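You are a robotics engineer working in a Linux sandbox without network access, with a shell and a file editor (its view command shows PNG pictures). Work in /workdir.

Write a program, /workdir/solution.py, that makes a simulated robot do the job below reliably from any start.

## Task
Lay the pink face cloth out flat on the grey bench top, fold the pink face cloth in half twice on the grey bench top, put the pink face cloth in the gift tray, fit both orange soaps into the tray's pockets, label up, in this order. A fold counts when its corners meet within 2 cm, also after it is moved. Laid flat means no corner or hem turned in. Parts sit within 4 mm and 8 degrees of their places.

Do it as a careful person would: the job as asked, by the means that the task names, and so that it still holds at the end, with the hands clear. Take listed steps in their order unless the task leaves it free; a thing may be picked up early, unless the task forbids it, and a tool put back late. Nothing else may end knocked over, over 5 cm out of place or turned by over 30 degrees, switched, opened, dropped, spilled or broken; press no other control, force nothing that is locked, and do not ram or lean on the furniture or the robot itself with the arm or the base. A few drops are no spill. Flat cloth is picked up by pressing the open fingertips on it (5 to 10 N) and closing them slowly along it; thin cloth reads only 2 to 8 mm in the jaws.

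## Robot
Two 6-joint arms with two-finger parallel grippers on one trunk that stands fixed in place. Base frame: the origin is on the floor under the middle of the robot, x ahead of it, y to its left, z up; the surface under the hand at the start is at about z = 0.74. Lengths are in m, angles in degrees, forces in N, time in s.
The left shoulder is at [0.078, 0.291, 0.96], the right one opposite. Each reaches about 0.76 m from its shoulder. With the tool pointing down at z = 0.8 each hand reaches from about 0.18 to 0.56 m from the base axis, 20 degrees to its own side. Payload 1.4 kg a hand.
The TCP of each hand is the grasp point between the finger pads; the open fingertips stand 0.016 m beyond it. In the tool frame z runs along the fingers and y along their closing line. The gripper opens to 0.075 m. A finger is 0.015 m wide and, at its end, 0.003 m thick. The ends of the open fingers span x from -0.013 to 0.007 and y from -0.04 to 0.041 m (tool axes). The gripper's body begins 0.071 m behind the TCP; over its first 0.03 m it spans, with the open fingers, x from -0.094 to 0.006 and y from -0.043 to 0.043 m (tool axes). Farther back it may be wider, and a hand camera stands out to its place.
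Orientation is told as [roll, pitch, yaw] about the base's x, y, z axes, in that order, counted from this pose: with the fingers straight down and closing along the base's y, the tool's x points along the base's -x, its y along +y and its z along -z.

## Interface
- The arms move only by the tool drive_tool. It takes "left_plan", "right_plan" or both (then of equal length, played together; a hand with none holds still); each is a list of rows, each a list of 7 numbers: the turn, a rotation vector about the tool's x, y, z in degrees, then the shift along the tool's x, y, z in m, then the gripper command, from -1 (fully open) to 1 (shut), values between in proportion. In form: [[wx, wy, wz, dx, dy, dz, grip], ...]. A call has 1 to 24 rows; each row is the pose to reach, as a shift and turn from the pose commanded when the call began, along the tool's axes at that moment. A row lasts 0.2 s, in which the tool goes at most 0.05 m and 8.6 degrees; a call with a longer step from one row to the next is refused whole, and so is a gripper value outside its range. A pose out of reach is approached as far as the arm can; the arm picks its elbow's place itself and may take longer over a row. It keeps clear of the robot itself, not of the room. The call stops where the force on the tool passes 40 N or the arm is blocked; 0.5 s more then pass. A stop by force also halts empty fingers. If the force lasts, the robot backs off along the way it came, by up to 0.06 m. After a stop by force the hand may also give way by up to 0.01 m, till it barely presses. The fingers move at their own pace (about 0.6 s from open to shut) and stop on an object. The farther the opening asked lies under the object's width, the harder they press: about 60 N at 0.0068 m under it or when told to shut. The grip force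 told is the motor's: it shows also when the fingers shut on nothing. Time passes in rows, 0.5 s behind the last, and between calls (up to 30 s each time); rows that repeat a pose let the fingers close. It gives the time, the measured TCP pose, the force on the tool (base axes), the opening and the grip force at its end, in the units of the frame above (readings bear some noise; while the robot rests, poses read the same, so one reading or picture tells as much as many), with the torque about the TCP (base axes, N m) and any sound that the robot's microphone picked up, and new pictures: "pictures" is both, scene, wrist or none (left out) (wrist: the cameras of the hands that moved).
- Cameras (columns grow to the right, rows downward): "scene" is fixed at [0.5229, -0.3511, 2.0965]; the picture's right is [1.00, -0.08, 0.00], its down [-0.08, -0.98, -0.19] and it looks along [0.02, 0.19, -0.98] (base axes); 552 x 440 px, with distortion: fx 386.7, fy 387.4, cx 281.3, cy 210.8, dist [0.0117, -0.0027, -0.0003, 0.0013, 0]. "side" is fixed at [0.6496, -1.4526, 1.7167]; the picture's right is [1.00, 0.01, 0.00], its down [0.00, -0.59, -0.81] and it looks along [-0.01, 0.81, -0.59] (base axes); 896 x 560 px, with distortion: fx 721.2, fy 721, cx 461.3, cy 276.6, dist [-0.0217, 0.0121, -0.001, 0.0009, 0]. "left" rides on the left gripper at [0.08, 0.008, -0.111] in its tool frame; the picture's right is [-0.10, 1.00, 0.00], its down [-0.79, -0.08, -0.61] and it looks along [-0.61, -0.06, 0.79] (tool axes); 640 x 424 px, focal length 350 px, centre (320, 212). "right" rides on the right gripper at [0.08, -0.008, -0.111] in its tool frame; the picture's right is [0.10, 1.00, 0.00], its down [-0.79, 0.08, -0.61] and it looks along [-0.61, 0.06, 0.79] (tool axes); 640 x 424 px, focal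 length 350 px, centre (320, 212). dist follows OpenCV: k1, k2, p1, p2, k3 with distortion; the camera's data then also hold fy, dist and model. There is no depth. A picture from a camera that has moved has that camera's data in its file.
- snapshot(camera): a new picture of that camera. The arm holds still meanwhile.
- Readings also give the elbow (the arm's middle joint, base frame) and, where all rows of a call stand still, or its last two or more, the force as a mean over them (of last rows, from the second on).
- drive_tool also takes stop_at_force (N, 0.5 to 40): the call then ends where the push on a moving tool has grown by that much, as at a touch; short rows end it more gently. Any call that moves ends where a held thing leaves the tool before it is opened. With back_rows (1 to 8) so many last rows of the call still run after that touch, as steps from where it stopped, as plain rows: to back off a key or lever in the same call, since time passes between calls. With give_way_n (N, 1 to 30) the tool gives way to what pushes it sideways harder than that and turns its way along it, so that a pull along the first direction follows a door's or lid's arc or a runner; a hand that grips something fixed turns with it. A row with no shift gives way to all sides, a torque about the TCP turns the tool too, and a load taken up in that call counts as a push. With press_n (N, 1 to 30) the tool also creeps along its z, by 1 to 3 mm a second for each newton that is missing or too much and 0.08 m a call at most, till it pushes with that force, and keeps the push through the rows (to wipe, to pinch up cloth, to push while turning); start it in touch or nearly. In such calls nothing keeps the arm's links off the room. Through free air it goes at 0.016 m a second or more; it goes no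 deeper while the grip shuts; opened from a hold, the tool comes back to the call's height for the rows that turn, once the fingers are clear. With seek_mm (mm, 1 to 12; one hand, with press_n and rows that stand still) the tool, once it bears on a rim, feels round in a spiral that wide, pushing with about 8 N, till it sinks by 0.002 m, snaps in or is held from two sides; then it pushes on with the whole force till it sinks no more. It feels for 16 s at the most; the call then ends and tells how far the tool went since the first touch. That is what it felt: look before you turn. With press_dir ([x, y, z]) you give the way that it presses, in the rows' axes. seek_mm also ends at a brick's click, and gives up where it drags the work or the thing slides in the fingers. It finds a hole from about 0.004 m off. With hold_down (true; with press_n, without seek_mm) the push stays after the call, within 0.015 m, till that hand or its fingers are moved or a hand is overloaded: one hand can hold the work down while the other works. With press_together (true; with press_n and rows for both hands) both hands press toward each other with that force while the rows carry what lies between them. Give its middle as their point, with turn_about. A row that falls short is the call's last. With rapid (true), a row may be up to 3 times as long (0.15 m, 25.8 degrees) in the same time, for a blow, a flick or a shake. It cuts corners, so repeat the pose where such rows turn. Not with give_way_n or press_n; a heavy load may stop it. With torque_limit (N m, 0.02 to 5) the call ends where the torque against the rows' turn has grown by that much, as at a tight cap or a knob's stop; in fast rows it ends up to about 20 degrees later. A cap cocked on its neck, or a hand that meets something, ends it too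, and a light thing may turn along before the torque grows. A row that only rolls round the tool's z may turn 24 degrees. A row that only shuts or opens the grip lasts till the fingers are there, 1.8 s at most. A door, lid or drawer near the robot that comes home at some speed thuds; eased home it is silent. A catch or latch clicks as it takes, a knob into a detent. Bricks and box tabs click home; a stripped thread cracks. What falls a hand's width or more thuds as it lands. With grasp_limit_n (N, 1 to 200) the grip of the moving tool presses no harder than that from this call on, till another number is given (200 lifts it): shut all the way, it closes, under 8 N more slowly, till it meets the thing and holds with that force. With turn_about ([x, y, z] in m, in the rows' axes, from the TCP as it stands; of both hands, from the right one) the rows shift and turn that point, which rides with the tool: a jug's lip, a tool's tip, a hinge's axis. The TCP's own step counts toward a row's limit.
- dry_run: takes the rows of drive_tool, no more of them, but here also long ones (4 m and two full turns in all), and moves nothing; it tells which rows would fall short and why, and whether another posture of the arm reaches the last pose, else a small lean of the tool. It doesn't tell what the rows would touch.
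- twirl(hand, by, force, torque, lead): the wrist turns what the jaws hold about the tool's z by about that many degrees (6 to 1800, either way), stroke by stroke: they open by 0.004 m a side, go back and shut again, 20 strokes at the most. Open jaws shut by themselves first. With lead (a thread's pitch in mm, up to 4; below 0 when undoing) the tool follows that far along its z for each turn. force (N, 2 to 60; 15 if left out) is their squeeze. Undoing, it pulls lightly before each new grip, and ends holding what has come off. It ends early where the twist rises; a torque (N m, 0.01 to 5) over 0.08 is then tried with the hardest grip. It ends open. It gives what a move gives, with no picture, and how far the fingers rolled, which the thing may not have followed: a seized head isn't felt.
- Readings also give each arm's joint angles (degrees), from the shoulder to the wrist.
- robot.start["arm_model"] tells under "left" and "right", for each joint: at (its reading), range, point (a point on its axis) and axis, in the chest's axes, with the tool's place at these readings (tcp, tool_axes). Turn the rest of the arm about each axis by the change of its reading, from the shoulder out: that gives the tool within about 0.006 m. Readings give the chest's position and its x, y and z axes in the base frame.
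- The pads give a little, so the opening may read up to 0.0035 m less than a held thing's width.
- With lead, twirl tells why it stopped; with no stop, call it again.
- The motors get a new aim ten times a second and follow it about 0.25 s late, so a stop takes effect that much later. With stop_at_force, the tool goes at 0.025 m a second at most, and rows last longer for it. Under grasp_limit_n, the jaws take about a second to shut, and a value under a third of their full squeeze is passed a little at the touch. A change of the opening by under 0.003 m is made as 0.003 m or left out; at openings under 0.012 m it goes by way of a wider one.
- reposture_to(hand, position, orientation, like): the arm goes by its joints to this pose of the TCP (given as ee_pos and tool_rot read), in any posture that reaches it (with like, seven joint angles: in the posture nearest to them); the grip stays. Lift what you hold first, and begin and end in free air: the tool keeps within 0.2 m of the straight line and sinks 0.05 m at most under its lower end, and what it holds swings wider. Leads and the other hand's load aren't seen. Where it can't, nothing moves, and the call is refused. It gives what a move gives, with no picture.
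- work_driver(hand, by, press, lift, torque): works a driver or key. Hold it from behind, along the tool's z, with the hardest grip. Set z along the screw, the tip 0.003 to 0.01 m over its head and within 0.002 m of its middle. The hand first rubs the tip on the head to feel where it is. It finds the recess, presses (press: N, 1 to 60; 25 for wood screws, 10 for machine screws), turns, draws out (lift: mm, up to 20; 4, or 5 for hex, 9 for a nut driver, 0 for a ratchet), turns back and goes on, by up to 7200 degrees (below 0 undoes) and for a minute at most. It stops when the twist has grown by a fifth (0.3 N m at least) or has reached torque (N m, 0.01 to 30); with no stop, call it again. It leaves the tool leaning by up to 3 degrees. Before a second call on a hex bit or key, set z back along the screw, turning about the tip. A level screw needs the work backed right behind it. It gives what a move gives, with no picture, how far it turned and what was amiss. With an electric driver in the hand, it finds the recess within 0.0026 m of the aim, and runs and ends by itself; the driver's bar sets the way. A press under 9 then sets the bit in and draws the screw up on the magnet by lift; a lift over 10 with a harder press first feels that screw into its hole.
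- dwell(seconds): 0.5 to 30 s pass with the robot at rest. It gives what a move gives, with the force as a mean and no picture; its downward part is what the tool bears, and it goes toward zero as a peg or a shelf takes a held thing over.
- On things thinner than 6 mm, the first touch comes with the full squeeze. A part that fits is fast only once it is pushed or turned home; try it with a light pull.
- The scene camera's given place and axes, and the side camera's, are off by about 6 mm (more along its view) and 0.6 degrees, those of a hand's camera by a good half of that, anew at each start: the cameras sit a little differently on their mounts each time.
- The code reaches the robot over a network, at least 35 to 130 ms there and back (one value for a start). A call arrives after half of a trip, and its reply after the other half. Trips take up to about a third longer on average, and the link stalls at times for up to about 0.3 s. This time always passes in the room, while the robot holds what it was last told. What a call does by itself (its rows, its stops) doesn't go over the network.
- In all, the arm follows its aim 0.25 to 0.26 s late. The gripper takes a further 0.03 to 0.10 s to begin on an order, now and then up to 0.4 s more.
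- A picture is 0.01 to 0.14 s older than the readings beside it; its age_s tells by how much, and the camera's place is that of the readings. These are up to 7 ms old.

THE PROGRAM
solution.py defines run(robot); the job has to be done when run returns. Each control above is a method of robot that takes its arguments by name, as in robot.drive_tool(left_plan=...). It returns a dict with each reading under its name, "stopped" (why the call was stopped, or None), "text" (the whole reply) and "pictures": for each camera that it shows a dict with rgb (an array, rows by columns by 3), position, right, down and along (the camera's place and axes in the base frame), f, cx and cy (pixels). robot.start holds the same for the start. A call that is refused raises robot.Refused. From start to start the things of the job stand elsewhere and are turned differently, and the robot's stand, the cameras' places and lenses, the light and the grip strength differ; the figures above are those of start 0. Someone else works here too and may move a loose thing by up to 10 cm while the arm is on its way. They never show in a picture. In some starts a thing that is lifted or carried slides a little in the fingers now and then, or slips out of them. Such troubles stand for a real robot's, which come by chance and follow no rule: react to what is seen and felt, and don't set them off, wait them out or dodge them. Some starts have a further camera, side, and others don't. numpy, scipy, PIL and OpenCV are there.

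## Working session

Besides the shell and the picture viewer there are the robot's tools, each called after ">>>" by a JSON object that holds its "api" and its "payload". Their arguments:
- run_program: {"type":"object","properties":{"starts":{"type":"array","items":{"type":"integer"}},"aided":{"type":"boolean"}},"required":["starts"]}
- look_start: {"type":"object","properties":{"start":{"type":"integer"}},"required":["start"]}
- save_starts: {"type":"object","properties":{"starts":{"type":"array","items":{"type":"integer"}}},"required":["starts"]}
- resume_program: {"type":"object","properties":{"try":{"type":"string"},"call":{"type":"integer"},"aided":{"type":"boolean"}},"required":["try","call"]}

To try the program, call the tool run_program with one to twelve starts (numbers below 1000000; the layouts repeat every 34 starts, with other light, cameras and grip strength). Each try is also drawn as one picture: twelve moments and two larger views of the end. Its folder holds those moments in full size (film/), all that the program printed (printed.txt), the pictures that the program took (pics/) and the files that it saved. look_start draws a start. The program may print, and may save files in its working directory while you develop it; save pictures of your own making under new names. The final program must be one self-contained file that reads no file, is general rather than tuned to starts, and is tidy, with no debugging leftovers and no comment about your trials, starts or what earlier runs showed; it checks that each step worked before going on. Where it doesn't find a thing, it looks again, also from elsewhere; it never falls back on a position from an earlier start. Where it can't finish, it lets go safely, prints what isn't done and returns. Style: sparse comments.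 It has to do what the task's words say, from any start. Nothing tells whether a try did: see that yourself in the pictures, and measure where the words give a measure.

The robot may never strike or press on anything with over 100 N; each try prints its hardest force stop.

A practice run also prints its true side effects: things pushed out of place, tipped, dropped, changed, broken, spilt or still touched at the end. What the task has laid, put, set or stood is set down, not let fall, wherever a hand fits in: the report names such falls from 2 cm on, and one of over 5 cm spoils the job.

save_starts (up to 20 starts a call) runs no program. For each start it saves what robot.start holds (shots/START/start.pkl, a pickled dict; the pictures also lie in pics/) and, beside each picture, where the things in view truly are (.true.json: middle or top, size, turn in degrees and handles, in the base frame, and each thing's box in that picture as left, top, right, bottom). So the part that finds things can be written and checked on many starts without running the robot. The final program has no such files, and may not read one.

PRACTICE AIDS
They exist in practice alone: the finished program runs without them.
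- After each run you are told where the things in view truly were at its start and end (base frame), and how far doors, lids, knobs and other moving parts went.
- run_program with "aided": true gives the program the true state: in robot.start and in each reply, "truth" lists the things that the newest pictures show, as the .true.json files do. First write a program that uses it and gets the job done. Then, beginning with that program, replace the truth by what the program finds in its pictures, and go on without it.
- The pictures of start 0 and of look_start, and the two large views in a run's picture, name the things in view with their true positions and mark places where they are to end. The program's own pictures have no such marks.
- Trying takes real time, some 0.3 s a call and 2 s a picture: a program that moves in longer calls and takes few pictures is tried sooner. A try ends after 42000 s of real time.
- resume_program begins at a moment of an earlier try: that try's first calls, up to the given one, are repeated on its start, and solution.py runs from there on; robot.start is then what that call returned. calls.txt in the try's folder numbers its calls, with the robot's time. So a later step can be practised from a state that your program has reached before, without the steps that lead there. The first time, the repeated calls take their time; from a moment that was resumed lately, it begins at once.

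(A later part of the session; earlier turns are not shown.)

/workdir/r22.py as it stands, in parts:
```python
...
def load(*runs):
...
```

```bash
cd /workdir; cat > r26.py <<'E'
import sys,numpy as np
from r22 import load
np.set_printoptions(precision=1,suppress=True,linewidth=220)
rows=[c for c in load(*sys.argv[1:]) if c['bench']['mx']<36]
def pairs(v):
    B,C,D=np.array(v).reshape(3,2); return np.r_[B,C-D,C-B]
f=lambda v:' '.join(f'{int(round(x)):3d}' for x in v)
for c in sorted(rows,key=lambda c:(*map(str,c['V'].values()),)):
    b,e=pairs(c['bench']['v']),pairs(c['fin']['v'])
    print(c['name'][4:],c['k'],' '.join(map(str,c['V'].values())).ljust(11),'b',f(b),'| d',f(e-b),'| held',f(pairs(c['held']['v'])[:2]),f(c['held']['z'][:2]),'dn',f(pairs(c['down']['v'])[:2]),f(c['down']['z'][:2]),f"w {c['w']:4.1f} {c['w2']:4.1f} ez {c['ez']:4.1f} in {c['g'][0]:4.1f} {c['g'][1]:4.1f}")
E
python3 r26.py 051
```

```text
108 0 long back   b  -4   0 -14   5   0   8 | d  -8   5  -1   2  -1   0 | held   5  -1   3  12 dn   8  -2  15  28 w 10.4 10.1 ez  8.4 in -2.6  6.3
110 7 long back   b   2   2 -15  11  11   5 | d -13   7  -1   1   6  -2 | held   4  -1   3  14 dn   3   0  20  34 w 10.7 10.1 ez  0.9 in -0.8 -1.0
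113 1 long back   b -10   6 -15  15   5   6 | d  -6   2  -2  -4  -2  -2 | held   8   1   7  11 dn  11  -8  16  32 w 10.4  9.9 ez  2.4 in -1.9  4.5
122 3 long back   b   8  -5 -22  16   0   6 | d  -6  -1   3   1   5  -1 | held  -5 -12   3  20 dn  -4 -11  19  38 w 11.2 10.7 ez  4.8 in -3.3 -2.1
129 3 long back   b -20   8 -15  13  17   3 | d  -4   0   0  -2  -2   0 | held  -1   7  11  10 dn  -4   7  26  28 w  9.0  8.3 ez  6.0 in  0.3  2.1
131 3 long back   b -15  15 -11  18  16  10 | d   2  -6  -3   0  -6   2 | held  -2  11  11   9 dn  -5  11  25  27 w  8.6  8.3 ez  6.1 in -3.2 -1.1
137 4 long back   b -10  -2 -17   8   2   2 | d  -8  -3   4   1   0   0 | held   1  -5   3  11 dn  12  -9   3  26 w  9.6  9.0 ez 10.6 in -0.8 -1.4
138 0 long back   b -13   3  -7  -5   1   2 | d  -3  -4   4   6   0  -4 | held   9  -5   3  13 dn   8  -4  19  31 w  8.6  8.3 ez  3.9 in -3.5  1.8
206 0 long back   b -12   4 -11  -8  -2   0 | d  -1  11   4   2   0  -1 | held   5  -5   3  15 dn   5  -3  20  36 w 10.3  9.7 ez  3.4 in -0.2 -4.3
214 2 long back   b -15  -7 -16   6   7  -7 | d  -4  -1   2  -2  -4   4 | held  -5  -3   3   6 dn  -1  -4  20  24 w  8.3  7.9 ez 11.1 in -4.1  2.3
108 6 long fast   b  -7  10 -16  10   0   6 | d   3  -1   3   1  -2   1 | held   3   7   3  12 dn   4   8  23  33 w 10.4 10.1 ez  9.0 in -0.1 -0.0
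110 5 long fast   b  -3   7 -12   9  10   9 | d   6  -2   0   2  -2  -1 | held   5   2   3  13 dn   5   3  25  34 w 10.0  9.7 ez  1.4 in -3.2 -0.2
122 1 long fast   b -13   2 -19  15  -6  10 | d  17  -9   7   5   7   0 | held  -5   0  11  16 dn  -5  -1  29  36 w  9.4  8.8 ez  4.7 in  0.6 -0.6
129 1 long fast   b  -8   3 -17  10   4  12 | d  -7  -1   2  -1   1  -3 | held   6  -9   3  13 dn   8 -11  17  31 w  9.9  9.0 ez  6.1 in -1.1 -1.6
131 1 long fast   b  -8  13 -12  22   5  10 | d  -7   3   2  -1  -2   4 | held   8   6   6  13 dn  12   5  20  31 w  8.8  8.3 ez  6.4 in -4.7  0.4
137 2 long fast   b -12   0 -15   5   0   5 | d   0   1   0  -2  -2  -1 | held  -5   3   3   5 dn  -4   2  15  21 w 10.8 10.5 ez  9.8 in -0.4  2.6
140 1 long fast   b  18   2 -25   7 -10  13 | d   6   0   1  -1  -3   1 | held  18  -7   3  17 dn  21  -7  17  29 w  8.8  7.9 ez  8.0 in -3.7  3.1
206 6 long fast   b  -9  16  -1  -3  12  -6 | d  -4   4   2  -1   0  -1 | held  13   8   3  12 dn  11   9  26  32 w  9.2  8.4 ez  4.9 in -0.3  0.5
214 0 long fast   b -11   5 -12   1   1   2 | d  -5  -5  -2   5  -1  -2 | held   4  -2   7  14 dn   3  -2  17  29 w  8.3  8.0 ez  8.2 in -3.2 -0.3
108 2 long high   b  -5   0 -15  12  -5   3 | d  -8   4   1   0   7   0 | held  -4  -1   4   3 dn  -5  -1  29  28 w 12.6 12.2 ez  7.2 in -2.1 -1.0
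110 1 long high   b  -7   1 -15  17   0  11 | d  -7   7   0  -1  -1  -1 | held  -3   2   3   5 dn  -4   4  22  25 w  9.4  9.1 ez  2.1 in -4.5 -1.1
113 3 long high   b -14  11 -17  14  -3   7 | d -11   8   2   3  10  -3 | held   1  11  10   8 dn   2  11  37  35 w 10.7  9.9 ez  0.8 in -0.2  2.6
129 5 long high   b -15  16 -13   7  20   5 | d  -7   4  -2   2   4  -2 | held   1  12   8   9 dn   0  13  29  31 w  9.0  8.3 ez  6.7 in -0.5  2.1
131 5 long high   b  -8   6 -14  16   9  13 | d  -5   8   2   1   6   1 | held  -2  12   4   3 dn  -3  11  24  24 w  9.9  9.4 ez  5.3 in -0.0  0.3
137 6 long high   b -19   0 -16   8   7   2 | d -50  33   5  -6   1   1 | held  -7   1   5   7 dn -46  46   3  24 w  8.1  7.8 ez 11.7 in -2.5 -1.0
138 2 long high   b -20   0  -3   2   6  -3 | d  -4   2   1   0   1   0 | held  -2  -2   4   8 dn  -2   1  25  32 w  8.4  7.8 ez  3.6 in -3.3 -0.1
206 2 long high   b -12  14  -3  -7  -3   1 | d -11   9   0   5   5  -2 | held   4  12   7   6 dn   4  11  36  33 w  9.7  9.5 ez  4.3 in -1.9 -3.8
108 4 long pin    b -13   6 -17  11  -1   6 | d  -7   7   3   4   1   2 | held   9   5   7  10 dn   7   5  15  24 w  8.3  7.9 ez 11.4 in -1.4  1.2
110 3 long pin    b -21   8 -17  13  12   6 | d   0   5   4   0   0  -2 | held   2   6   3   9 dn   3   4  22  29 w  9.2  8.6 ez  1.9 in -1.3 -3.0
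113 5 long pin    b -22  13 -12  13   8   1 | d  -6  -1   0   2   1  -3 | held  -1  10   6   6 dn   9  -1   9  30 w  9.1  8.6 ez  3.1 in  1.8  2.4
137 0 long pin    b  -7  -3 -13   0   2   4 | d  -5   4  -5   6  -5   0 | held   1   0   3  14 dn   2  -3   9  26 w 10.2  9.6 ez  9.4 in -1.2  3.4
205 0 long pin    b  -7   1 -16   5  -2   3 | d  -7  -6   0  10   0   1 | held   5  -7   3  11 dn   7 -13   9  27 w  9.7  8.9 ez 11.0 in -4.4 -0.4
206 4 long pin    b  -8  15   2  -6   0  -1 | d -14   0  -4   3  11  -5 | held   6  -1   3  12 dn   9  -1  23  30 w 10.5  9.7 ez  3.8 in  0.7 -0.4
108 5 short back  b -20  13 -14  15   0   8 | d  13  -3  -2  -5   0  -2 | held  -3   8  11   9 dn  -3   7  26  28 w  9.4  9.0 ez  9.6 in -3.0  0.0
110 4 short back  b -21  13 -13  13  12   4 | d  18  -6   1  -4  -2   5 | held   1  12   8   6 dn   1  11  25  23 w  8.5  8.1 ez  3.3 in -4.5 -1.0
113 6 short back  b -28  12 -12  15   9  -2 | d  -8  26   0  -1  -6  -2 | held  -9   9   5  12 dn -20  39   4  23 w  7.5  7.3 ez  5.1 in -2.1 -2.2
122 0 short back  b  -7   4 -14  13   1   9 | d  -6  -2  -5   2  -7   1 | held   1  -1   3   9 dn   2  -3  20  29 w 10.4  9.6 ez  3.5 in -3.6 -0.2
129 0 short back  b  -5  -1 -14   8  -1  11 | d  -3   4  -3   2   5   1 | held  -5  -2   3  13 dn  -1  -2  18  30 w 11.2 10.6 ez  4.6 in  0.2  0.4
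131 0 short back  b  -7  10 -12  16  -1  11 | d  -1   3   0   6   6  -1 | held   1   7   4  15 dn   2   7  23  36 w 10.4  9.9 ez  3.6 in  0.2 -0.3
137 1 short back  b -12   1 -18   6  -3   4 | d   0  -1   3  -1   3   1 | held  -5   0   3   5 dn  -5   1  17  20 w 10.2 10.2 ez 10.1 in -1.8  3.3
140 0 short back  b  -6   2 -23  12  -8  17 | d  24   0  -2  -5  -2  -4 | held   4  -4   3  11 dn   6  -5  19  28 w 10.4  9.5 ez  8.4 in -2.0  3.8
205 1 short back  b -14  -5 -16  15  -2   4 | d -23  46  -5  -1 -11  -3 | held  -6  -2   3   4 dn -28  40   4  18 w  8.5  7.9 ez 11.9 in -2.7 -2.2
206 5 short back  b -22  15  -2  -3  11  -6 | d  13   1   1   0   1   0 | held   1  13  11   7 dn  -4  12  28  23 w  8.8  8.4 ez  5.0 in -1.3  1.7
108 3 short fast  b -13   4 -14  12   2   3 | d   0   2  -3  -1  -3   3 | held  -2   3   3   4 dn   7  -2  13  19 w  9.7  8.6 ez  8.7 in -3.6  1.3
110 2 short fast  b -14   8 -15  16  -1  10 | d  -7   0  -2  -3  13  -4 | held   3  -3   3  10 dn   5  -6  19  31 w  8.8  8.3 ez  1.9 in -1.6 -1.3
113 4 short fast  b -25  19 -15  17   7   4 | d   3  -6   3  -4   1  -3 | held -16  17   4   5 dn   3   2   5  22 w  8.3  7.8 ez  6.8 in -4.9  6.0
131 6 short fast  b -13  14 -12  17  15  14 | d   6  -6   0  -1  10  -7 | held   1  11  15  11 dn  -3  12  30  30 w  8.8  8.6 ez  5.7 in -1.2  1.0
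138 3 short fast  b -24   2  -2   2   7  -3 | d -16  37  -1   0  -7   2 | held  -4   2   2   5 dn  -7  30   3  24 w  8.3  7.6 ez  3.9 in -4.2  4.9
206 3 short fast  b -23  23  -3  -2   2  -1 | d  15  -8   5  -4  -2   0 | held   3  14   5  11 dn  12  18  21  29 w  8.8  8.4 ez  7.3 in -0.8  0.3
110 6 short high  b   3   5 -12  11   8   8 | d  -1  -3  -3   0   3  -3 | held   4  -3   3  12 dn   1   2  31  44 w 10.4 10.1 ez  0.5 in -1.7 -3.4
113 0 short high  b  -8   5 -17  14   2   3 | d  -2   1   2   1   3   3 | held   4  -8   3  14 dn   2  -7  27  44 w 10.1  9.6 ez  1.1 in -0.2  1.1
122 2 short high  b   4  -7 -12  20   1  10 | d   4   2 -10  -4  -1  -4 | held   2 -14   3  18 dn   2 -14  23  41 w 11.2 10.9 ez  6.4 in -3.1  1.1
129 2 short high  b -15   2 -15   9   5   9 | d  -5   6   0   4  12  -6 | held  -4   3   6   8 dn   9  -5  24  35 w  9.3  8.3 ez  6.6 in -1.7 -1.4
131 2 short high  b -15  16 -10  21   3  14 | d   0  -1  -1  -3  13  -4 | held  10  10   7  15 dn   8  11  32  37 w  8.6  8.3 ez  7.9 in -3.6 -0.3
137 3 short high  b -12   1 -15   3  -2   4 | d   2  -3  -2   5   4  -2 | held   2  -1   3   9 dn   9  -8  24  28 w  9.3  9.0 ez 10.6 in -2.6  0.6
214 1 short high  b -16   0 -14   6   0   0 | d   1  -7  -2   0   7  -7 | held   2  -7   3   8 dn   2  -8  19  34 w  9.8  9.6 ez  8.4 in -4.0 -1.4
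108 1 short pin   b -12   5 -15   7  -1   8 | d   7  -5   0   5  -4  -5 | held  -4   5   3   8 dn  -3   5  22  28 w 10.1  9.7 ez  8.6 in  0.5 -0.9
110 0 short pin   b  -4  -3 -16  11   0   8 | d  -3   4   1   6   0   3 | held  -5  -2   6  13 dn  -4  -2  19  28 w  9.4  9.0 ez  2.0 in -4.3  0.8
113 2 short pin   b -16   8 -17  11   3   4 | d   2   3   0   3  -6   3 | held  -2   8   9   6 dn  -3   9  31  29 w  8.8  8.6 ez  2.8 in -0.5  2.3
122 4 short pin   b   2  -6 -19  17   5   5 | d   6  -4  -2  -1   2  -1 | held   2 -14   3   8 dn   1 -14  19  29 w 10.9  9.9 ez  3.3 in -2.6 -1.5
129 4 short pin   b -24   8 -15  11  15   3 | d   9   8   2  -4   5   2 | held  -4   4   9   7 dn  -6   6  25  25 w  8.0  7.7 ez  6.9 in -1.7  2.4
131 4 short pin   b -13   9 -14  18  10  12 | d   5  -3   0  -2  -1   1 | held  -1  10   4   5 dn  -8  12  39  26 w  9.4  8.6 ez  8.6 in -1.3  0.3
137 5 short pin   b -18  -5 -13   9   2   2 | d  -1   5  -3  -1   5   0 | held  -3  -6  13   9 dn  -3  -6  26  26 w  9.6  9.3 ez 11.5 in -0.6 -0.8
138 1 short pin   b -16  -1  -3   1   1  -2 | d  -4   1   0   1   5  -1 | held  -4  -4   7  11 dn   0  -1  20  26 w  8.1  7.6 ez  6.2 in -4.6  1.3
206 1 short pin   b -13  15  -7  -6  -2  -1 | d   1  -1   4  -1  -1   2 | held   1   9  11  10 dn   0   9  32  31 w 10.3 10.1 ez  3.8 in  1.2  2.8
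214 3 short pin   b -19  -8 -14   4   3  -3 | d -19  43   2   2  -3   4 | held   4  -1   4  11 dn -13  48   3  27 w  8.1  7.8 ez 11.2 in -1.4  2.3
```

```bash
cd /workdir; ls -la v/*.py | awk '{print $6,$7,$8,$9}'; grep -l -i "spine" src/x*.py v/*.py; for f in src/x2[0-9].py; do echo "--- $f"; grep -E "^def |VAR\[|variant|MODE" $f | head -6 | cut -c1-200; done; grep -h -A3 "def stow" v/*.py | grep '"""' | sort | uniq -c
```

```text
Dec 31 16:57 v/e_cloth_014.py
Dec 31 18:55 v/e_cloth_016.py
Dec 31 20:01 v/e_cloth_021.py
Dec 31 21:20 v/e_cloth_026.py
Jan 1 00:22 v/e_cloth_028.py
Jan 1 07:16 v/e_cloth_037.py
Jan 1 10:44 v/e_cloth_039.py
Jan 1 13:16 v/e_cloth_040.py
Jan 1 17:41 v/e_cloth_041.py
Jan 1 18:21 v/e_cloth_044.py
Jan 1 19:17 v/e_cloth_045.py
Jan 1 20:06 v/e_cloth_046.py
Jan 1 20:28 v/final_048.py
src/x26.py
src/x30.py
src/x34.py
v/e_cloth_014.py
v/e_cloth_039.py
v/e_cloth_040.py
v/e_cloth_041.py
v/e_cloth_044.py
v/e_cloth_045.py
v/e_cloth_046.py
v/final_048.py
--- src/x20.py
def jpinch(job, shape, spots, width, profile, push, layers=1):
        close(spots, [width], 0.0, rock, push=VAR['feel'], hold=2, **options)
        g[h]=VAR['d']+self.gauge(h, shape, s, layers)@s.inward
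        s.trim = np.clip(cloth[h] - bench[h] - s.step - VAR['bias'][layers], -0.005, 0.005) / width
def main(robot):
        o=job.look(); q,u,v=job.frame_of(o); VAR['d']=d; spots={}
--- src/x21.py
def corners_now():
    return np.array(TRUTH['pink face cloth']['own_corners'])[VAR['order']]
def trial_lay(self, shape, marks, ends, turns, way, height, layers, low=False):
    rig=self.rig; u,v=VAR['uv']; idx={'left':3,'right':2} if layers==1 else {'left':2}
    for name,T in VAR['trials'][layers]:
        if name!=VAR['trials'][layers][-1][0]:
--- src/x22.py
def ridge_stow(self, outline, to_tray=True, ku=0.045, kv=0.062, angle=0, push=9.0, limit=20):
def main(robot):
    oc=np.array(TRUTH['pink face cloth']['own_corners']); A,B,C,D=np.argsort(oc[:,2]); VAR['pairs']=dict(left=(C,D),right=(B,A)); dev_state('fold2',u,v)
--- src/x23.py
def near_stow(self, outline):
    bite = VAR['d3']
    at = quad[1] + VAR['s3'] * unit(quad[0] - quad[1]) + bite * u
        return points_of(tray, BED)[:2] - (overhang @ u + VAR['back3']) * trail - (overhang @ v) * left_of(trail), trail
    poses = (at, bearing(v), 0), (at - 0.03 * u, bearing(v), -8), (at, bearing(v), -44), (end, bearing(trail) + 90, -VAR['out3'])
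    turns = self.steady(hand, *poses, least=VAR['least3']) or self.steady(hand, *poses[:3])
--- src/x24.py
def trial(self, outline, hand, edge, inward, yaw, bite, out, step, land, low=0.004):
    VAR['most']=math.sin(math.radians(out))
    if self.pinch(quad,{hand:spot},min(bite+0.026,SPAN),4,True,push=VAR['push3']):
        self.unroll({hand:pin},low,bite+0.016,lambda w:0.0,VAR['unpush'])
def main(robot):
    dev_reply(robot.start); defaults(); VAR['chunks']=1
--- src/x25.py
def flip_stow(self, outline):
    bite = VAR['d3']
    at = quad[2] + VAR['s3'] * unit(quad[1] - quad[2]) + bite * v
        return points_of(tray, BED)[:2] - (overhang @ v + VAR['back3']) * trail - (overhang @ u) * left_of(trail), trail
    poses = (at, bearing(u), 0), (at - 0.025 * v, bearing(u), 8), (at, bearing(u), 44), (end, bearing(trail) + 90, -VAR['out3'])
    spot = Spot(at, quad[2] - 0.03 * u, turns[0], v, VAR['step3'])
--- src/x26.py
def swivel(self, outline):
        self.carry({hand: [(at, 0.009)]}, {hand: turns[0]}, push=VAR['pushs'], hold=1, pictures='wrist'); dev_state('pressed',u,v)
        self.carry({hand: [(to, 0.009)]}, {hand: turns[1]}, 0.01, push=VAR['pushs'], hold=1, pictures='wrist')
def spine_stow(self, outline):
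    bite = VAR['d3']
    edge = quad[0] + VAR['s3'] * unit(quad[1] - quad[0]); at = edge + bite * u
--- src/x27.py
def view(job,tag,xy,way,slopes,hands):
def main(robot):
        VAR['pairs']=None
    job.shake_out(o,'right',q[3],unit(-u-v),job.floor['right']+0.005+lv,push); VAR['pairs']=None
--- src/x28.py
def defaults():
def run(robot):
def main(robot):
        VAR['land']=kinds[(i+k*(1+i//3%2))%3]
        if k: VAR['d3']=0.038
--- src/x29.py
def setup(robot):
    VAR['order']=[l[0],r[0],r[1],l[1]]
    v=unit(oc[l[1],:2]-oc[r[1],:2]); u=-left_of(v); VAR['uv']=u,v
def run(robot):
      5         """How best to pinch the packet at a place and land it: (orientation, turn in the tray), or None."""
      1         """Lift the packet by its spine till the layers hang free, and lay it down again; returns its new way."""
      3         """Scoop the packet up beside its open corner and draw it down into the tray."""
      2         """Scoop the packet up by its open end and draw it down into the tray."""
      5         """Take the packet by its open side and draw it down into the tray."""
      1         """Take the packet by its spine and draw it down into the tray."""
      1         """Take the packet by its spine and draw it over the tray's rim, so that the open side trails in."""
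      1         """The best way to pinch a spine at a place and land it in the tray: (cost, orientation, turn), or None."""
```

```bash
cd /workdir; wc -l src/*.py; cat mk.sh; cat src/e_cloth.py
```

```text
   204 src/a_base.py
   268 src/b_vision.py
   256 src/c_rig.py
   197 src/d_things.py
   715 src/e_cloth.py
   200 src/f_soap.py
    17 src/g_run.py
    21 src/x10.py
     6 src/x11.py
    38 src/x12.py
    30 src/x13.py
    16 src/x14.py
    34 src/x15.py
    30 src/x16.py
     7 src/x17.py
    14 src/x18.py
    35 src/x19.py
    50 src/x20.py
    33 src/x21.py
    39 src/x22.py
    55 src/x23.py
    22 src/x24.py
    54 src/x25.py
    67 src/x26.py
    56 src/x27.py
    20 src/x28.py
    20 src/x29.py
   105 src/x30.py
     7 src/x31.py
    10 src/x32.py
     8 src/x33.py
    63 src/x34.py
    21 src/x9.py
    94 src/z_dev.py
  2812 total
#!/bin/sh
cd /workdir; cat src/a_base.py src/b_vision.py src/c_rig.py $(ls src/d_*.py 2>/dev/null) src/e_cloth.py $(ls src/f_*.py 2>/dev/null) src/z_dev.py keys.py "$@" > solution.py

# ---------------------------------------------------------------- the cloth

# The height of the cloth's silhouette by its layers; 3 stands for a heap.
EDGE = {1: 0.003, 2: 0.013, 3: 0.009, 4: 0.02}
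BED_LEVEL = TRAY[2] + BED[2]


class Spot:
    """A pinch at `at`, steered by the outline's point `mark`.

    At an edge, one finger pins the cloth there while the other sweeps the edge `inward` against it;
    the hand leans as it closes, so that the sweeping finger stays `step` below the pinning one.
    """

    def __init__(self, at, mark, R, inward=None, step=0.0, trim=0.0):
        self.at, self.mark, self.R, self.inward, self.step, self.trim = at, mark, R, inward, step, trim

    def pads(self, pose, width):
        """The ends of the pinning and of the sweeping finger."""
        p, R = pose
        half = width / 2 * R[:, 1] * np.sign(R[:2, 1] @ self.inward)
        return tips(p, R) + half, tips(p, R) - half

    def stop(self, width, height, rock=0.0):
        """The fingertips' middle at an opening, with the lower one at a height, and the orientation."""
        if self.inward is None:
            return self.at, height, width, self.R
        lean = self.trim + math.asin(min((self.step + rock) / max(width, 0.016), 0.64))
        R = turn_of(-lean * np.r_[left_of(self.inward), 0]) @ self.R
        back = width / 2 * R[:2, 1] * np.sign(R[:2, 1] @ self.inward)
        return self.at - back, height + width / 2 * abs(R[2, 1]), width, R


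def pair_of_grasps(places, options, room):
    """The cheapest orientations for both hands that keep them apart: (cost, orientations), or None."""
    left, right = (options[h][:50] for h in HANDS)
    for cost, *turns in sorted(((a[0] + b[0], a[1], b[1]) for a in left for b in right), key=lambda p: p[0]):
        if gap_between(*[(over(places[h], 0, R), R) for h, R in zip(HANDS, turns)]) > room:
            return cost, dict(zip(HANDS, turns))
    return None


def swing_of(point, centre, to):
    """How far the cloth turns, like a trailer, when it is dragged by a point, and how much it may buckle."""
    angle = wrap(bearing(centre - point) - bearing(point - to))
    left = math.atan(math.tan(math.radians(angle / 2)) * math.exp(-norm(to - point) / 0.25))
    return 2 * math.degrees(left) - angle, max(abs(angle) - 65, 0)


def landing(tray, turn, off):
    """Where a pinch, `off` the packet's middle, ends on the tray's bed, and the way to the packet's spine."""
    trail = heading(bearing(tray[1][:, 0]) + turn)
    return points_of(tray, BED)[:2] + (off[0] + 0.002) * trail + (off[1] + 0.017) * left_of(trail), trail


class Cloth:
    def __init__(self, rig):
        self.rig = rig
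        self.shift = {h: np.zeros(2) for h in HANDS}
        # How much too high each hand reads its height: roughly, and on top of that at the last exact pinch.
        self.lift, self.floor = dict.fromkeys(HANDS, 0.0), dict.fromkeys(HANDS, 0.0)
        self.sighted = set()
        self.tried, self.doubled = [], []
        self.tray = None
        self.near = np.array([0.31, 0.15])
        self.ahead = np.array([1.0, 0.0])
        self.spine = left_of(self.ahead)

    def place(self, x, y):
        """A point of the work area, counted from the middle of its near side."""
        return self.near + x * self.ahead + y * left_of(self.ahead)

    def look(self):
        """The cloth's outline, with the hands out of the way; also keeps the work area clear of the tray."""
        self.tray = self.rig.search(find_tray, 'the tray')
        outline = self.rig.search(find_cloth, 'the cloth')
        self.near[1] = np.clip(points_of(self.tray, CUBE * TRAY)[:, 1].max() + 0.2, 0.15, 0.26)
        dev_outline(outline)  #DEV
        return outline

    def sight(self, hand, points, mark, radius=0.035, search=0.04, z=0.003):
        """Update where this hand finds what an outline shows; returns the change, or None."""
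        change = match_outline(self.rig.hand_view(hand), points + self.shift[hand], mark + self.shift[hand],
                               radius, search if hand in self.sighted else 0.07, z + self.lift[hand])
        log('  sight', hand, None if change is None else (change * 1000).round(), (self.shift[hand] * 1000).round(), DBG.pop('match', ''))  #DEV
        if change is not None:
            self.shift[hand] = self.shift[hand] + change
            self.sighted.add(hand)
            for other in set(HANDS) - self.sighted:
                self.shift[other] = 0.7 * self.shift[hand]
        return change

    def paths(self, ways, turns=None):
        """Poses that take the fingertips through stops (xy, height, opening, orientation), the wrists leaning apart."""
        paths = {h: [] for h in ways}
        for stops in zip(*ways.values()):
            axis = np.r_[left_of(unit(stops[0][0] - stops[-1][0])), 0]
            for tilt in np.radians(np.arange(0, 25, 2)):
                poses = [leaning(h, stop[0] + self.shift[h], stop[1] + self.lift[h],
                                 turn_of(SIGN[h] * tilt * axis) @ (stop[3] if len(stop) > 3 else turns[h]))
                         for h, stop in zip(ways, stops)]
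                if len(poses) < 2 or gap_between(*poses) > 0.028:
                    break
            for hand, pose, stop in zip(ways, poses, stops):
                paths[hand].append((*pose, stop[2] if len(stop) > 2 else None))
        return paths

    def hover(self, shape, spots, width, layers, radius=0.035):
        """Bring the open fingers over the spots as the hands' own cameras see them."""
        rig, height = self.rig, 0.014 + 0.005 * layers

        def above(z):
            return self.paths({h: [s.stop(width, z)] for h, s in spots.items()})

        high = {h: path[0][:2] for h, path in above(height + 0.055).items()}
        if not rig.travel(high, width, then=above(height + 0.022), hold=1, pictures='wrist'):
            return False
        for look in range(3):
            changes = [self.sight(h, shape, s.mark, radius, z=EDGE[layers]) for h, s in spots.items()]
            if any(c is None for c in changes):
                self.shift, self.sighted = {h: np.zeros(2) for h in HANDS}, set()
                return False
            if look and max(map(norm, changes)) < 0.008:
                break
            if not rig.move(above(height), step=0.012, hold=1, check=True):
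                return False
            rig.settle(list(spots), 0.003, 2)
            rig.stay(list(spots), pictures='wrist')
        return True

    def gauge(self, hand, shape, spot, layers):
        """Note the point of the cloth on which the inner finger has come down; returns how far it is off."""
        p, R = self.rig.pose(hand)
        pad = spot.pads((p, R), self.rig.width(hand))[0]
        level = pad[2] + min(0.007 * R[2, 0], -0.013 * R[2, 0]) - BENCH - self.lift[hand]
        self.floor[hand] = level - 0.0015 * layers
        change = self.sight(hand, shape, spot.mark, 0.022, 0.02, level + EDGE[layers] - EDGE[1])
        if change is not None and layers > 1:
            # The finger's dent bends the edges ahead, so only the nearest one is trusted.
            self.shift[hand] = self.shift[hand] - change + (change @ spot.inward) * spot.inward
        off, spot.at = pad[:2] - self.shift[hand] - spot.at, pad[:2] - self.shift[hand]
        log(f'  gauge {hand[0]} in={off @ spot.inward * 1000:.1f} side={off @ left_of(spot.inward) * 1000:.1f} level={level * 1000:.1f}')  #DEV
        return off

    def is_level(self, hands, width):
        """Learn at what height the fingertips meet the bench; True if that is about where they were meant to."""
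        errors = {}
        for hand in hands:
            p, R = self.rig.pose(hand)
            errors[hand] = tips(p, R)[2] - width / 2 * abs(R[2, 1]) - BENCH - self.lift[hand] - 0.0025
            self.lift[hand] = np.clip(self.lift[hand] + errors[hand], -0.02, 0.025)
            log('  level' if abs(errors[hand]) < 0.007 else 'NOTE level', hand, round(1000 * errors[hand], 1), round(1000 * self.lift[hand], 1))  #DEV
        return max(map(abs, errors.values())) < 0.007

    def pinch(self, shape, spots, width, layers=1, exact=False, push=6.0, level=0.0):
        """Pinch the cloth at the spots; False if it is not there or not caught."""
        rig = self.rig

        def close(hands, widths, lift=0.0, rock=0.0, **options):
            paths = self.paths({h: [s.stop(w, level + lift + 0.001, rock) for w in widths] for h, s in spots.items()})
            return rig.move({h: paths[h] for h in hands}, **options)

        def touch(start, rock, **options):
            close(spots, [width], start, rock, step=0.008)
            close(spots, [width], 0.0, rock, push=4.0, hold=2, **options)
            dev_show(rig, list(spots), 'touch')  #DEV

        def heights(finger):
            return {h: s.pads(rig.pose(h), width)[finger][2] for h, s in spots.items()}

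        for tries in range(3):
            if not self.hover(shape, spots, width, layers):
                return False
            if layers == 3:
                break
            touch(0.003, 0.007 * exact)
            if tries == 2 or self.is_level(spots, width):
                break
            rig.rise(spots, 0.06)
        if exact:
            bench, clear = heights(1), 0.01 + 0.005 * layers
            for tries in range(3):
                shifts, wanted = dict(self.shift), {h: s.at for h, s in spots.items()}
                close(spots, [width], clear, -0.005, step=0.012)
                touch(0.003 * layers, -0.005, pictures='wrist')
                cloth = heights(0)
                offs = {h: self.gauge(h, shape, s, layers) for h, s in spots.items()}
                if tries == 2 or all(abs(offs[h] @ s.inward) < 0.005 and norm(offs[h]) < 0.01 for h, s in spots.items()):
                    break
                log('NOTE again')  #DEV
                close(spots, [width], clear, -0.005, step=0.012)
                for hand, spot in spots.items():
                    spot.at, self.shift[hand] = wanted[hand], shifts[hand] - 0.8 * offs[hand]
            bias = 0.001 if layers < 4 else -0.003
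            for hand, spot in spots.items():
                spot.trim = np.clip(cloth[hand] - bench[hand] - spot.step - bias, -0.005, 0.005) / width
                log(f'  LEVEL {hand[0]} layers={layers} bench={(bench[hand] - BENCH) * 1000:.1f} step={(cloth[hand] - bench[hand]) * 1000:.1f} trim={math.degrees(spot.trim):.1f}')  #DEV
        elif layers == 3 and not close(spots, [width], step=0.008):
            return False
        # Small changes of the opening get lost, so the last one is large.
        widths = [*np.linspace(width, 0.013, math.ceil((width - 0.013) / 0.0045) + 1), 0.0012 * exact]
        if not close(spots, widths, push=push, hold=3):
            close(spots, [0], push=push, hold=2)
        dev_show(rig, list(spots), 'pinch')  #DEV
        slack = [h for h in spots if rig.squeeze(h) < 5]
        if slack:
            close(slack, [0.008, 0], push=push, hold=3)
            dev_show(rig, slack, 'regrip')  #DEV
        return all(rig.width(h) > 0.001 for h in spots)

    def carry(self, ways, turns=None, step=0.02, **options):
        """Take the fingertips through their stops; False if the cloth is lost on the way."""
        done = self.rig.move(self.paths(ways, turns), step=step, check=True, **options)
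        dev_show(self.rig, list(ways), 'carry')  #DEV
        return done and all(self.rig.width(h) > 0.0008 for h in ways)

    def let_go(self):
        """Bring whatever is held down to the bench, open and lift off."""
        rig, width = self.rig, 0.045
        paths = {}
        for hand in HANDS:
            p, R = rig.arms[hand].goal
            if tips(p, R)[2] > BENCH + 0.045 and 0.0008 < rig.width(hand) < 0.025:
                paths[hand] = [(*leaning(hand, tips(p, R)[:2], 0.04, R), None)]
        if paths:
            rig.move(paths)
        poses = {h: rig.arms[h].goal for h in HANDS if rig.arms[h].width < 0.025}
        if poses:
            rig.move({h: [(p + f * width / 2 * abs(R[2, 1]) * UP, R, f * width) for f in (0.3, 0.65, 1)]
                      for h, (p, R) in poses.items()}, hold=1)
        rig.rise(HANDS, 0.1)

    def attempt(self, step, *details):
        """Make a step, let go whatever comes of it, and look again."""
        if NOW[0] > VAR['cap']: raise TimeoutError  #DEV
        try:
            step(*details)
        except (Failed, self.rig.robot.Refused) as why:
            print(f'A step was cut short: {why}')
            log('NOTE cut short', why)  #DEV
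        self.let_go()
        return self.look()

    # Spreading

    def staleness(self, xy):
        return sum(norm(xy - old) < 0.03 for old in self.tried[-10:] + 4 * self.doubled)

    def hems(self, outline):
        """Pairs of corners that may be the ends of one hem: (doubt, corner, next corner), the likeliest first."""
        corners = [c for c in outline.corners if sum(norm(c.xy - old) < 0.045 for old in self.doubled) < 2]
        found = []
        for i, a in enumerate(corners):
            for b in (corners[(i + k) % len(corners)] for k in (1, 2, 3)[:len(corners) - 1]):
                length = norm(b.xy - a.xy)
                doubt = (abs(length - CLOTH) + outline.bulge(a, b)
                         + 0.002 * (max(a.angle - 100, 0) + max(b.angle - 100, 0)))
                if doubt < 0.065 and length < CLOTH + 0.02:
                    found.append((1000 * doubt + 5 * (self.staleness(a.xy) + self.staleness(b.xy)), a, b))
        return sorted(found, key=lambda f: f[0])

    def lay_stop(self, hand, x, z):
        return self.place(0.025 + x, SIGN[hand] * (CLOTH / 2 - 0.018)), z

    def hem_holds(self, a, b):
        """Ways for both hands to take a hem by its ends: (cost, spots, orientations at the end)."""
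        inward = left_of(unit(b.xy - a.xy))
        for pair, by_edge in itertools.product(((a, b), (b, a)), (True, False)):
            ends, side = dict(zip(HANDS, pair)), unit(pair[0].xy - pair[1].xy)
            square = wrap(bearing(left_of(self.ahead)) - bearing(side))
            if abs(square) > 92:
                continue
            if by_edge:
< truncated lines 313-490 >
...  return None
        spots = {}
        for hand, corner in zip(HANDS, quad):
            s = SIGN[hand]
            at, yaw = corner - s * 0.022 * v + 0.036 * u, bearing(-s * v)
            turns = self.steady(hand, (at - 0.019 * u, yaw, s * 5), (corner - s * 0.022 * v + 0.13 * u, yaw, 0), least=14)
            if not turns:
                return None
            spots[hand] = Spot(at, corner, turns[1], u, 0.003)
        return spots

    def unroll(self, pins, level, width, rock=0.0, sweep=0.0):
        """Undo a pinch: one finger pins the layers down while the other lets their edge out.

        The pinning finger leaves by a `sweep` over the edge, which lays it down if it still stands.
        """
        def stop(spot, w, z, out):
            xy, *rest = spot.stop(w, z, rock * w)
            return xy - out * sweep * spot.inward, *rest

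        def stops(*steps):
            return {h: [stop(s, w, self.floor[h] + level + z, out) for w, z, out in steps] for h, s in pins.items()}

        widths = np.linspace(0.014, width, math.ceil((width - 0.014) / 0.009) + 1)
        self.carry(stops(*[(w, 0, 0) for w in widths]), hold=1)
        self.carry(stops((width, 0.009, 0), (width, 0.018, 0.1), (width, 0.025, 0.8), (width, 0.047, 1)))

    def crease_lag(self, hands, way, layers, span):
        """By how much the fold's lower part is still longer than `span`, as the hands see it; or None."""
        spans = []
        for hand in hands:
            out = left_of(way) * SIGN[hand]
            heights = self.lift[hand] + self.floor[hand] + np.array([0.001 + 0.004 * layers, 0.011 * layers])
            spans.append(span_of(self.rig.hand_view(hand), tips(*self.rig.pose(hand))[:2], way, out, heights))
        log('  SPAN', [s and round(1000 * s, 1) for s in spans], span)  #DEV
        return None if None in spans or abs(np.mean(spans) - span) > 0.025 else np.mean(spans) - span

    def lay_on(self, shape, marks, ends, turns, way, layers, stages):
        """Bring held edges down on `ends` by sight, steeply so that nothing slides, and let them unroll.

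        Each stage is (stops, search, trust, span, gain). The cameras look along the hem and judge that
        distance poorly, so it counts only by a share. The crease is steered to `span` from the far edge.
        """
        rig, start, side, ends = self.rig, dict(self.shift), left_of(way), dict(ends)

        def approach(*stops, **options):
            return self.carry({h: [(xy - x * way, self.floor[h] + z) for x, z in stops] for h, xy in ends.items()},
                              turns, 0.015, hold=1, **options)

        for stops, search, trust, span, gain in stages:
            if not approach(*stops):
                break
            if search < 0.03:
                rig.settle(list(ends), 0.002, 2)
            rig.stay(list(ends), pictures='wrist')
            before = dict(self.shift)
            for hand in ends:
                self.sight(hand, shape, marks[hand], 0.022, search, self.floor[hand] + EDGE[layers] + 0.001)
            seen = np.array([self.shift[h] - start[h] for h in ends])
            # Where the lower layer has swung round, the upper one unrolls aslant.
            swing = (seen[0] - seen[1]) @ way + 0.021 if len(seen) > 1 else 0.0
            aside = trust * np.clip(seen.mean(0) @ side + 0.1 * swing, -0.025, 0.025)
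            log('  ASIDE', round(1000 * swing), (seen @ side * 1000).round(), round(1000 * aside))  #DEV
            for hand, change in zip(ends, seen):
                self.shift[hand] = self.shift[hand] + (aside - change @ side) * side
            lag = self.crease_lag(ends, way, layers, span) if gain else None
            if lag is not None:
                moved = np.mean([self.shift[h] - before[h] for h in ends], 0) @ way
                ends = {h: xy + (gain * lag - moved) * way for h, xy in ends.items()}
            dev_track('lay', self, *VAR['uv'])  #DEV
        else:
            level = 0.003 + 0.005 * layers
            pins = {h: Spot(xy - 0.003 * way, None, tool(yaw_of(turns[h]), pitch_of(turns[h])), -way)
                    for h, xy in ends.items()}
            if approach((0.005, 0.018 + 0.008 * layers), (0, 0.004 + 0.008 * layers)):
                self.carry({h: [(*s.stop(0.006, self.floor[h] + level)[:2], None, s.R)] for h, s in pins.items()},
                           None, 0.008, hold=1)
                self.unroll(pins, level, 0.04 + 0.006 * layers, -0.3, 0.03 * (layers == 1))
        self.shift = start

    def first_fold(self, outline):
        """Lift the near hem till the rest has slid closer, then lay it on the far hem."""
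        log('FOLD1')  #DEV
        quad, u, v = self.frame_of(outline)
        dev_order(quad); VAR['uv'] = u, v  #DEV
        spots = self.near_corners(outline)
        if not self.pinch(quad, spots, 0.048, exact=True):
            return
        slid, ends = quad - 0.115 * u, {}
        marks, turns = dict(zip(HANDS, slid[:1:-1])), {h: s.R for h, s in spots.items()}
        for hand, spot in spots.items():
            grip = spot.at - spot.mark
            short = grip @ u + 0.011 + 0.008 * SIGN[hand]
            # The upper layer is set off to the right, as the inner layers creep out in the second fold.
            ends[hand] = marks[hand] - short * u + (grip @ v - 0.014) * v
            log('BITE', hand, round(1000 * grip @ u), round(1000 * grip @ v), self.rig.width(hand))  #DEV
        if self.carry({h: [(s.at + 0.003 * u, 0.03), (s.at - 0.04 * u, 0.145)] for h, s in spots.items()}, turns):
            self.lay_on(slid, marks, ends, turns, u, 1, [([(0.101, 0.085), (0.091, 0.06)], 0.06, 0.4, None, 0),
                                                         ([(0.062, 0.075), (0.04, 0.068)], 0.04, 0.9, 0.1375, 1.3),
                                                         ([(0.04, 0.068)], 0.03, 0.95, 0.1364, 1.2),
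                                                         ([(0.022, 0.055), (0.012, 0.04)], 0.02, 0.95, 0.129, 0.3)])

    def second_fold(self, outline, least):
        """Lay the strip's left end on its right one, if the jaws hold a thickness of at `least` that."""
        log('FOLD2')  #DEV
        rig, hand, bite, inset = self.rig, 'left', 0.039, 0.05
        quad, u, v = self.frame_of(outline)
        VAR['uv'] = u, v  #DEV
        left, right = unit(quad[0] - quad[3]), unit(quad[1] - quad[2])
        edge, end = quad[3] + inset * left, quad[2] + inset * right
        turns = self.steady(hand, (edge, bearing(u), 0), (end + bite * v, bearing(u), 0), least=0)
        if not turns:
            return self.slide(quad, self.place(0.09, 0))
        spot = Spot(edge - bite * v, quad[3] + 0.5 * inset * left, turns[0], -v, 0.006)
        if not self.pinch(quad, {hand: spot}, bite + 0.014, 2, True, push=8.0):
            return
        # The hand keeps its distance from the first crease.
        crease = unit(quad[0] - quad[1])
        end = spot.at + ((end + edge - 2 * spot.at) @ v + 0.004) * crease - 0.001 * left_of(crease)
        rise = [(spot.at + f * (end - spot.at), z) for f, z in ((0.3, 0.085), (0.45, 0.095))]
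        if (self.carry({hand: [(spot.at - 0.004 * v, 0.025, None, spot.stop(0, 0)[3])]}) and rig.width(hand) > least
                and self.carry({hand: rise}, {hand: turns[0]}) and rig.width(hand) > least):
            self.lay_on(quad, {hand: quad[2]}, {hand: end}, {hand: turns[1]}, -v, 2,
                        [([(0.062, 0.096)], 0.06, 0.2, None, 0),
                         ([(0.042, 0.088), (0.022, 0.07)], 0.04, 0.2, 0.136, 0.9),
                         ([(0.011, 0.053)], 0.02, 0.2, 0.132, 1.0)])
        else:
            log('NOTE thin', rig.width(hand))  #DEV
            # The lower layer is slipping out: draw the end back taut and let it settle.
            self.carry({hand: [(spot.at + 0.008 * v, 0.04, None, turns[0])]})
            self.carry({hand: [(spot.at + 0.02 * v, 0.04, 0.04), (spot.at + 0.035 * v, 0.05, 0.06)]},
                       {hand: turns[0]}, 0.008)

    # Stowing

    def slide(self, quad, to):
        """Press the open fingers on the folded cloth and shift it as a whole."""
        log('SLIDE', quad.mean(0), to)  #DEV
        at = quad.mean(0)
        for hand in sorted(HANDS, key=lambda h: norm(at - base_of(h)[:2])):
            yaw = bearing(at - base_of(hand)[:2])
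            turns = self.steady(hand, (at, yaw, 0), (to, yaw, 0))
            if turns:
                break
        else:
            raise Failed('the folded cloth is out of reach')
        turn = {hand: turns[0]}
        if (self.hover(quad, {hand: Spot(at, at, turns[0])}, 0.056, 4, 0.07)
                and self.carry({hand: [(at, 0.012)]}, turn, 0.01)
                and self.carry({hand: [(at, 0.009)]}, turn, push=5.0, hold=1)):
            self.carry({hand: [(to, 0.009)]}, turn, 0.01, push=5.0, hold=1)

    def in_tray(self, points):
        return (points - self.tray[0][:2]) @ self.tray[1][:2, :2]

    def overhang(self, points):
        """How far the points reach beyond the tray's bed."""
        return abs(self.in_tray(points) - BED[:2]).max() - HALF_BED

    def stow_plan(self, at, inward, off):
        """How best to pinch the packet at a place and land it: (orientation, turn in the tray), or None."""
        hand, plans, yaw = 'right', [], bearing(inward) - 90
        poses = (at - 0.025 * inward, yaw, 8), (at, yaw, 40)
        for turn in (0, 90, 180, 270):
            end, trail = landing(self.tray, turn, off)
            azimuth, final = bearing(end - base_of(hand)[:2]), bearing(trail) - 90
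            if abs(wrap(final - azimuth)) < 100:
                both = self.steady(hand, *poses, (end, final, 35), (end + 0.06 * trail, final, 40),
                                   (end - 0.025 * trail, final, 10), least=-4)
                turns = both or self.steady(hand, *poses, least=-4)
                if turns:
                    pitch = pitch_of(turns[0])
                    plans.append((abs(pitch) + 50 * (not both) + 0.1 * abs(wrap(final - yaw)), tool(yaw, pitch), turn))
        log('  plans', [(round(c), round(pitch_of(R)), t) for c, R, t in plans])  #DEV
        return min(plans, key=lambda p: p[0])[1:] if plans else None

    def stow(self, outline, bite, least):
        """Scoop the packet up beside its open corner and draw it down into the tray."""
        log('STOW')  #DEV
        rig, hand = self.rig, 'right'
        quad, u, v = self.frame_of(outline, self.spine)
        at, axes = quad[1] + 0.027 * unit(quad[0] - quad[1]) + bite * u, np.array([u, v])
        plan = self.stow_plan(at, u, axes @ (at - quad.mean(0)))
        if not plan:
            return self.slide(quad, self.place(0.06, -0.07))
        R, turn = plan
        spot = Spot(at, quad[1] + 0.02 * v, R, u, 0.012)

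        def goal(tray):
            end, trail = landing(tray, turn, axes @ (spot.at - quad.mean(0)))
            return Spot(end, None, rz(math.radians(bearing(trail) - bearing(u))) @ R, trail, 0.008, spot.trim)

        def down(*stops, **options):
            return self.carry({hand: [(end.at + x * end.inward, self.floor[hand] + BED_LEVEL + z, None,
                                       end.stop(0, 0, 0.004 * (z > 0.03))[3]) for x, z in stops]}, **options)

        # The tray is sighted by the hand that is to land the packet, while its view is still free.
        end = goal(self.tray)
        above = self.paths({hand: [((end.at + points_of(self.tray, BED)[:2]) / 2, 0.13)]}, {hand: end.R})
        rig.travel({hand: above[hand][0][:2]}, 0.06, hold=1, pictures='wrist')
        shift = np.r_[self.shift[hand], 0]
        seen = sight_tray(rig.hand_view(hand), (self.tray[0] + shift, self.tray[1]), 0.8)
        log('  tray', None if seen is None else (seen[0] - self.tray[0] - shift) * 1000, DBG); DBG.clear()  #DEV
        if not self.pinch(quad, {hand: spot}, bite + 0.018, 4, True, 8.0):
            return
        rig.stay([hand], pictures='wrist'); dev_state('held', u, v)  #DEV
        if rig.width(hand) < least:
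            log('NOTE thin', rig.width(hand))  #DEV
            return self.unroll({hand: spot}, 0.013, bite + 0.012)
        end = goal(self.tray if seen is None else (seen[0] - np.r_[self.shift[hand], 0], seen[1]))
        if not (self.carry({hand: [(spot.at + x * u, z) for x, z in ((0.005, 0.045), (0.025, 0.095), (0.03, 0.15))]},
                           {hand: spot.stop(0, 0)[3]})
                and down((0.06, 0.15), step=0.025, hold=1)):
            return
        now = find_tray(rig.fixed_view(), 0.5)
        log('  tray now', None if now is None else (now[0] - self.tray[0]) * 1000, DBG); DBG.clear()  #DEV
        if now is not None and norm(now[0] - self.tray[0]) > 0.03:
            anew = goal((now[0], now[1]))
            if norm(anew.at - end.at) > 0.025:
                log('NOTE tray moved', anew.at - end.at)  #DEV
                end = anew
                down((0.06, 0.15), step=0.025, hold=1)
        if (down((0.055, 0.105), (0.035, 0.069), (0.013, 0.044), step=0.012)
                and down((0.002, 0.029), (0, 0.022), step=0.01, hold=1)):
            self.spine = end.inward
            rig.stay([hand], pictures='wrist'); dev_state('down', self.spine, left_of(self.spine))  #DEV
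            self.unroll({hand: end}, 0.013 + BED_LEVEL, bite + 0.012)
            rig.stay([hand], pictures='wrist')  #DEV

    # The whole

    def fold(self, outline):
        """Fold the flat cloth twice."""
        outline = self.attempt(self.first_fold, outline)
        dev_state('fold1', *VAR['uv'])  #DEV
        for least in (0.0058, 0.0058, 0.0058, 0.003, 0.003):
            if not outline.is_folded(1, 0.5):
                break
            self.spine = left_of(self.frame_of(outline)[1])
            outline = self.attempt(self.second_fold, outline, least)
            dev_state('fold2', self.spine, left_of(self.spine))  #DEV
        return outline

    def put_in(self, outline):
        """Stow the packet as long as it lies folded on the bench."""
        for bite, least in ((0.046, 0.007), (0.052, 0.007), (0.052, 0.007), (0.052, 0.005), (0.052, 0.005)):
            if not outline.is_folded(0.5, 0.5) or self.touches_tray(outline):
                break
            outline = self.attempt(self.stow, outline, bite, least)
            dev_state('stow', self.spine, left_of(self.spine)); dev_tray(self, outline)  #DEV
        return outline

    def touches_tray(self, outline):
        return (abs(self.in_tray(outline.points)) < TRAY[:2] - 0.004).all(1).any()

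    def finish(self):
        """Spread, fold and stow the cloth, beginning anew whenever it comes undone."""
        outline = self.look()
        for rounds in range(8):
            outline = self.spread(outline, rounds and outline.area < 0.56 * CLOTH ** 2)
            outline = self.put_in(self.fold(outline))
            if outline.is_folded(0.5, 0.5) and self.overhang(outline.points) < 0.012:
                return
        raise Failed('the cloth does not lie folded in the tray')
```

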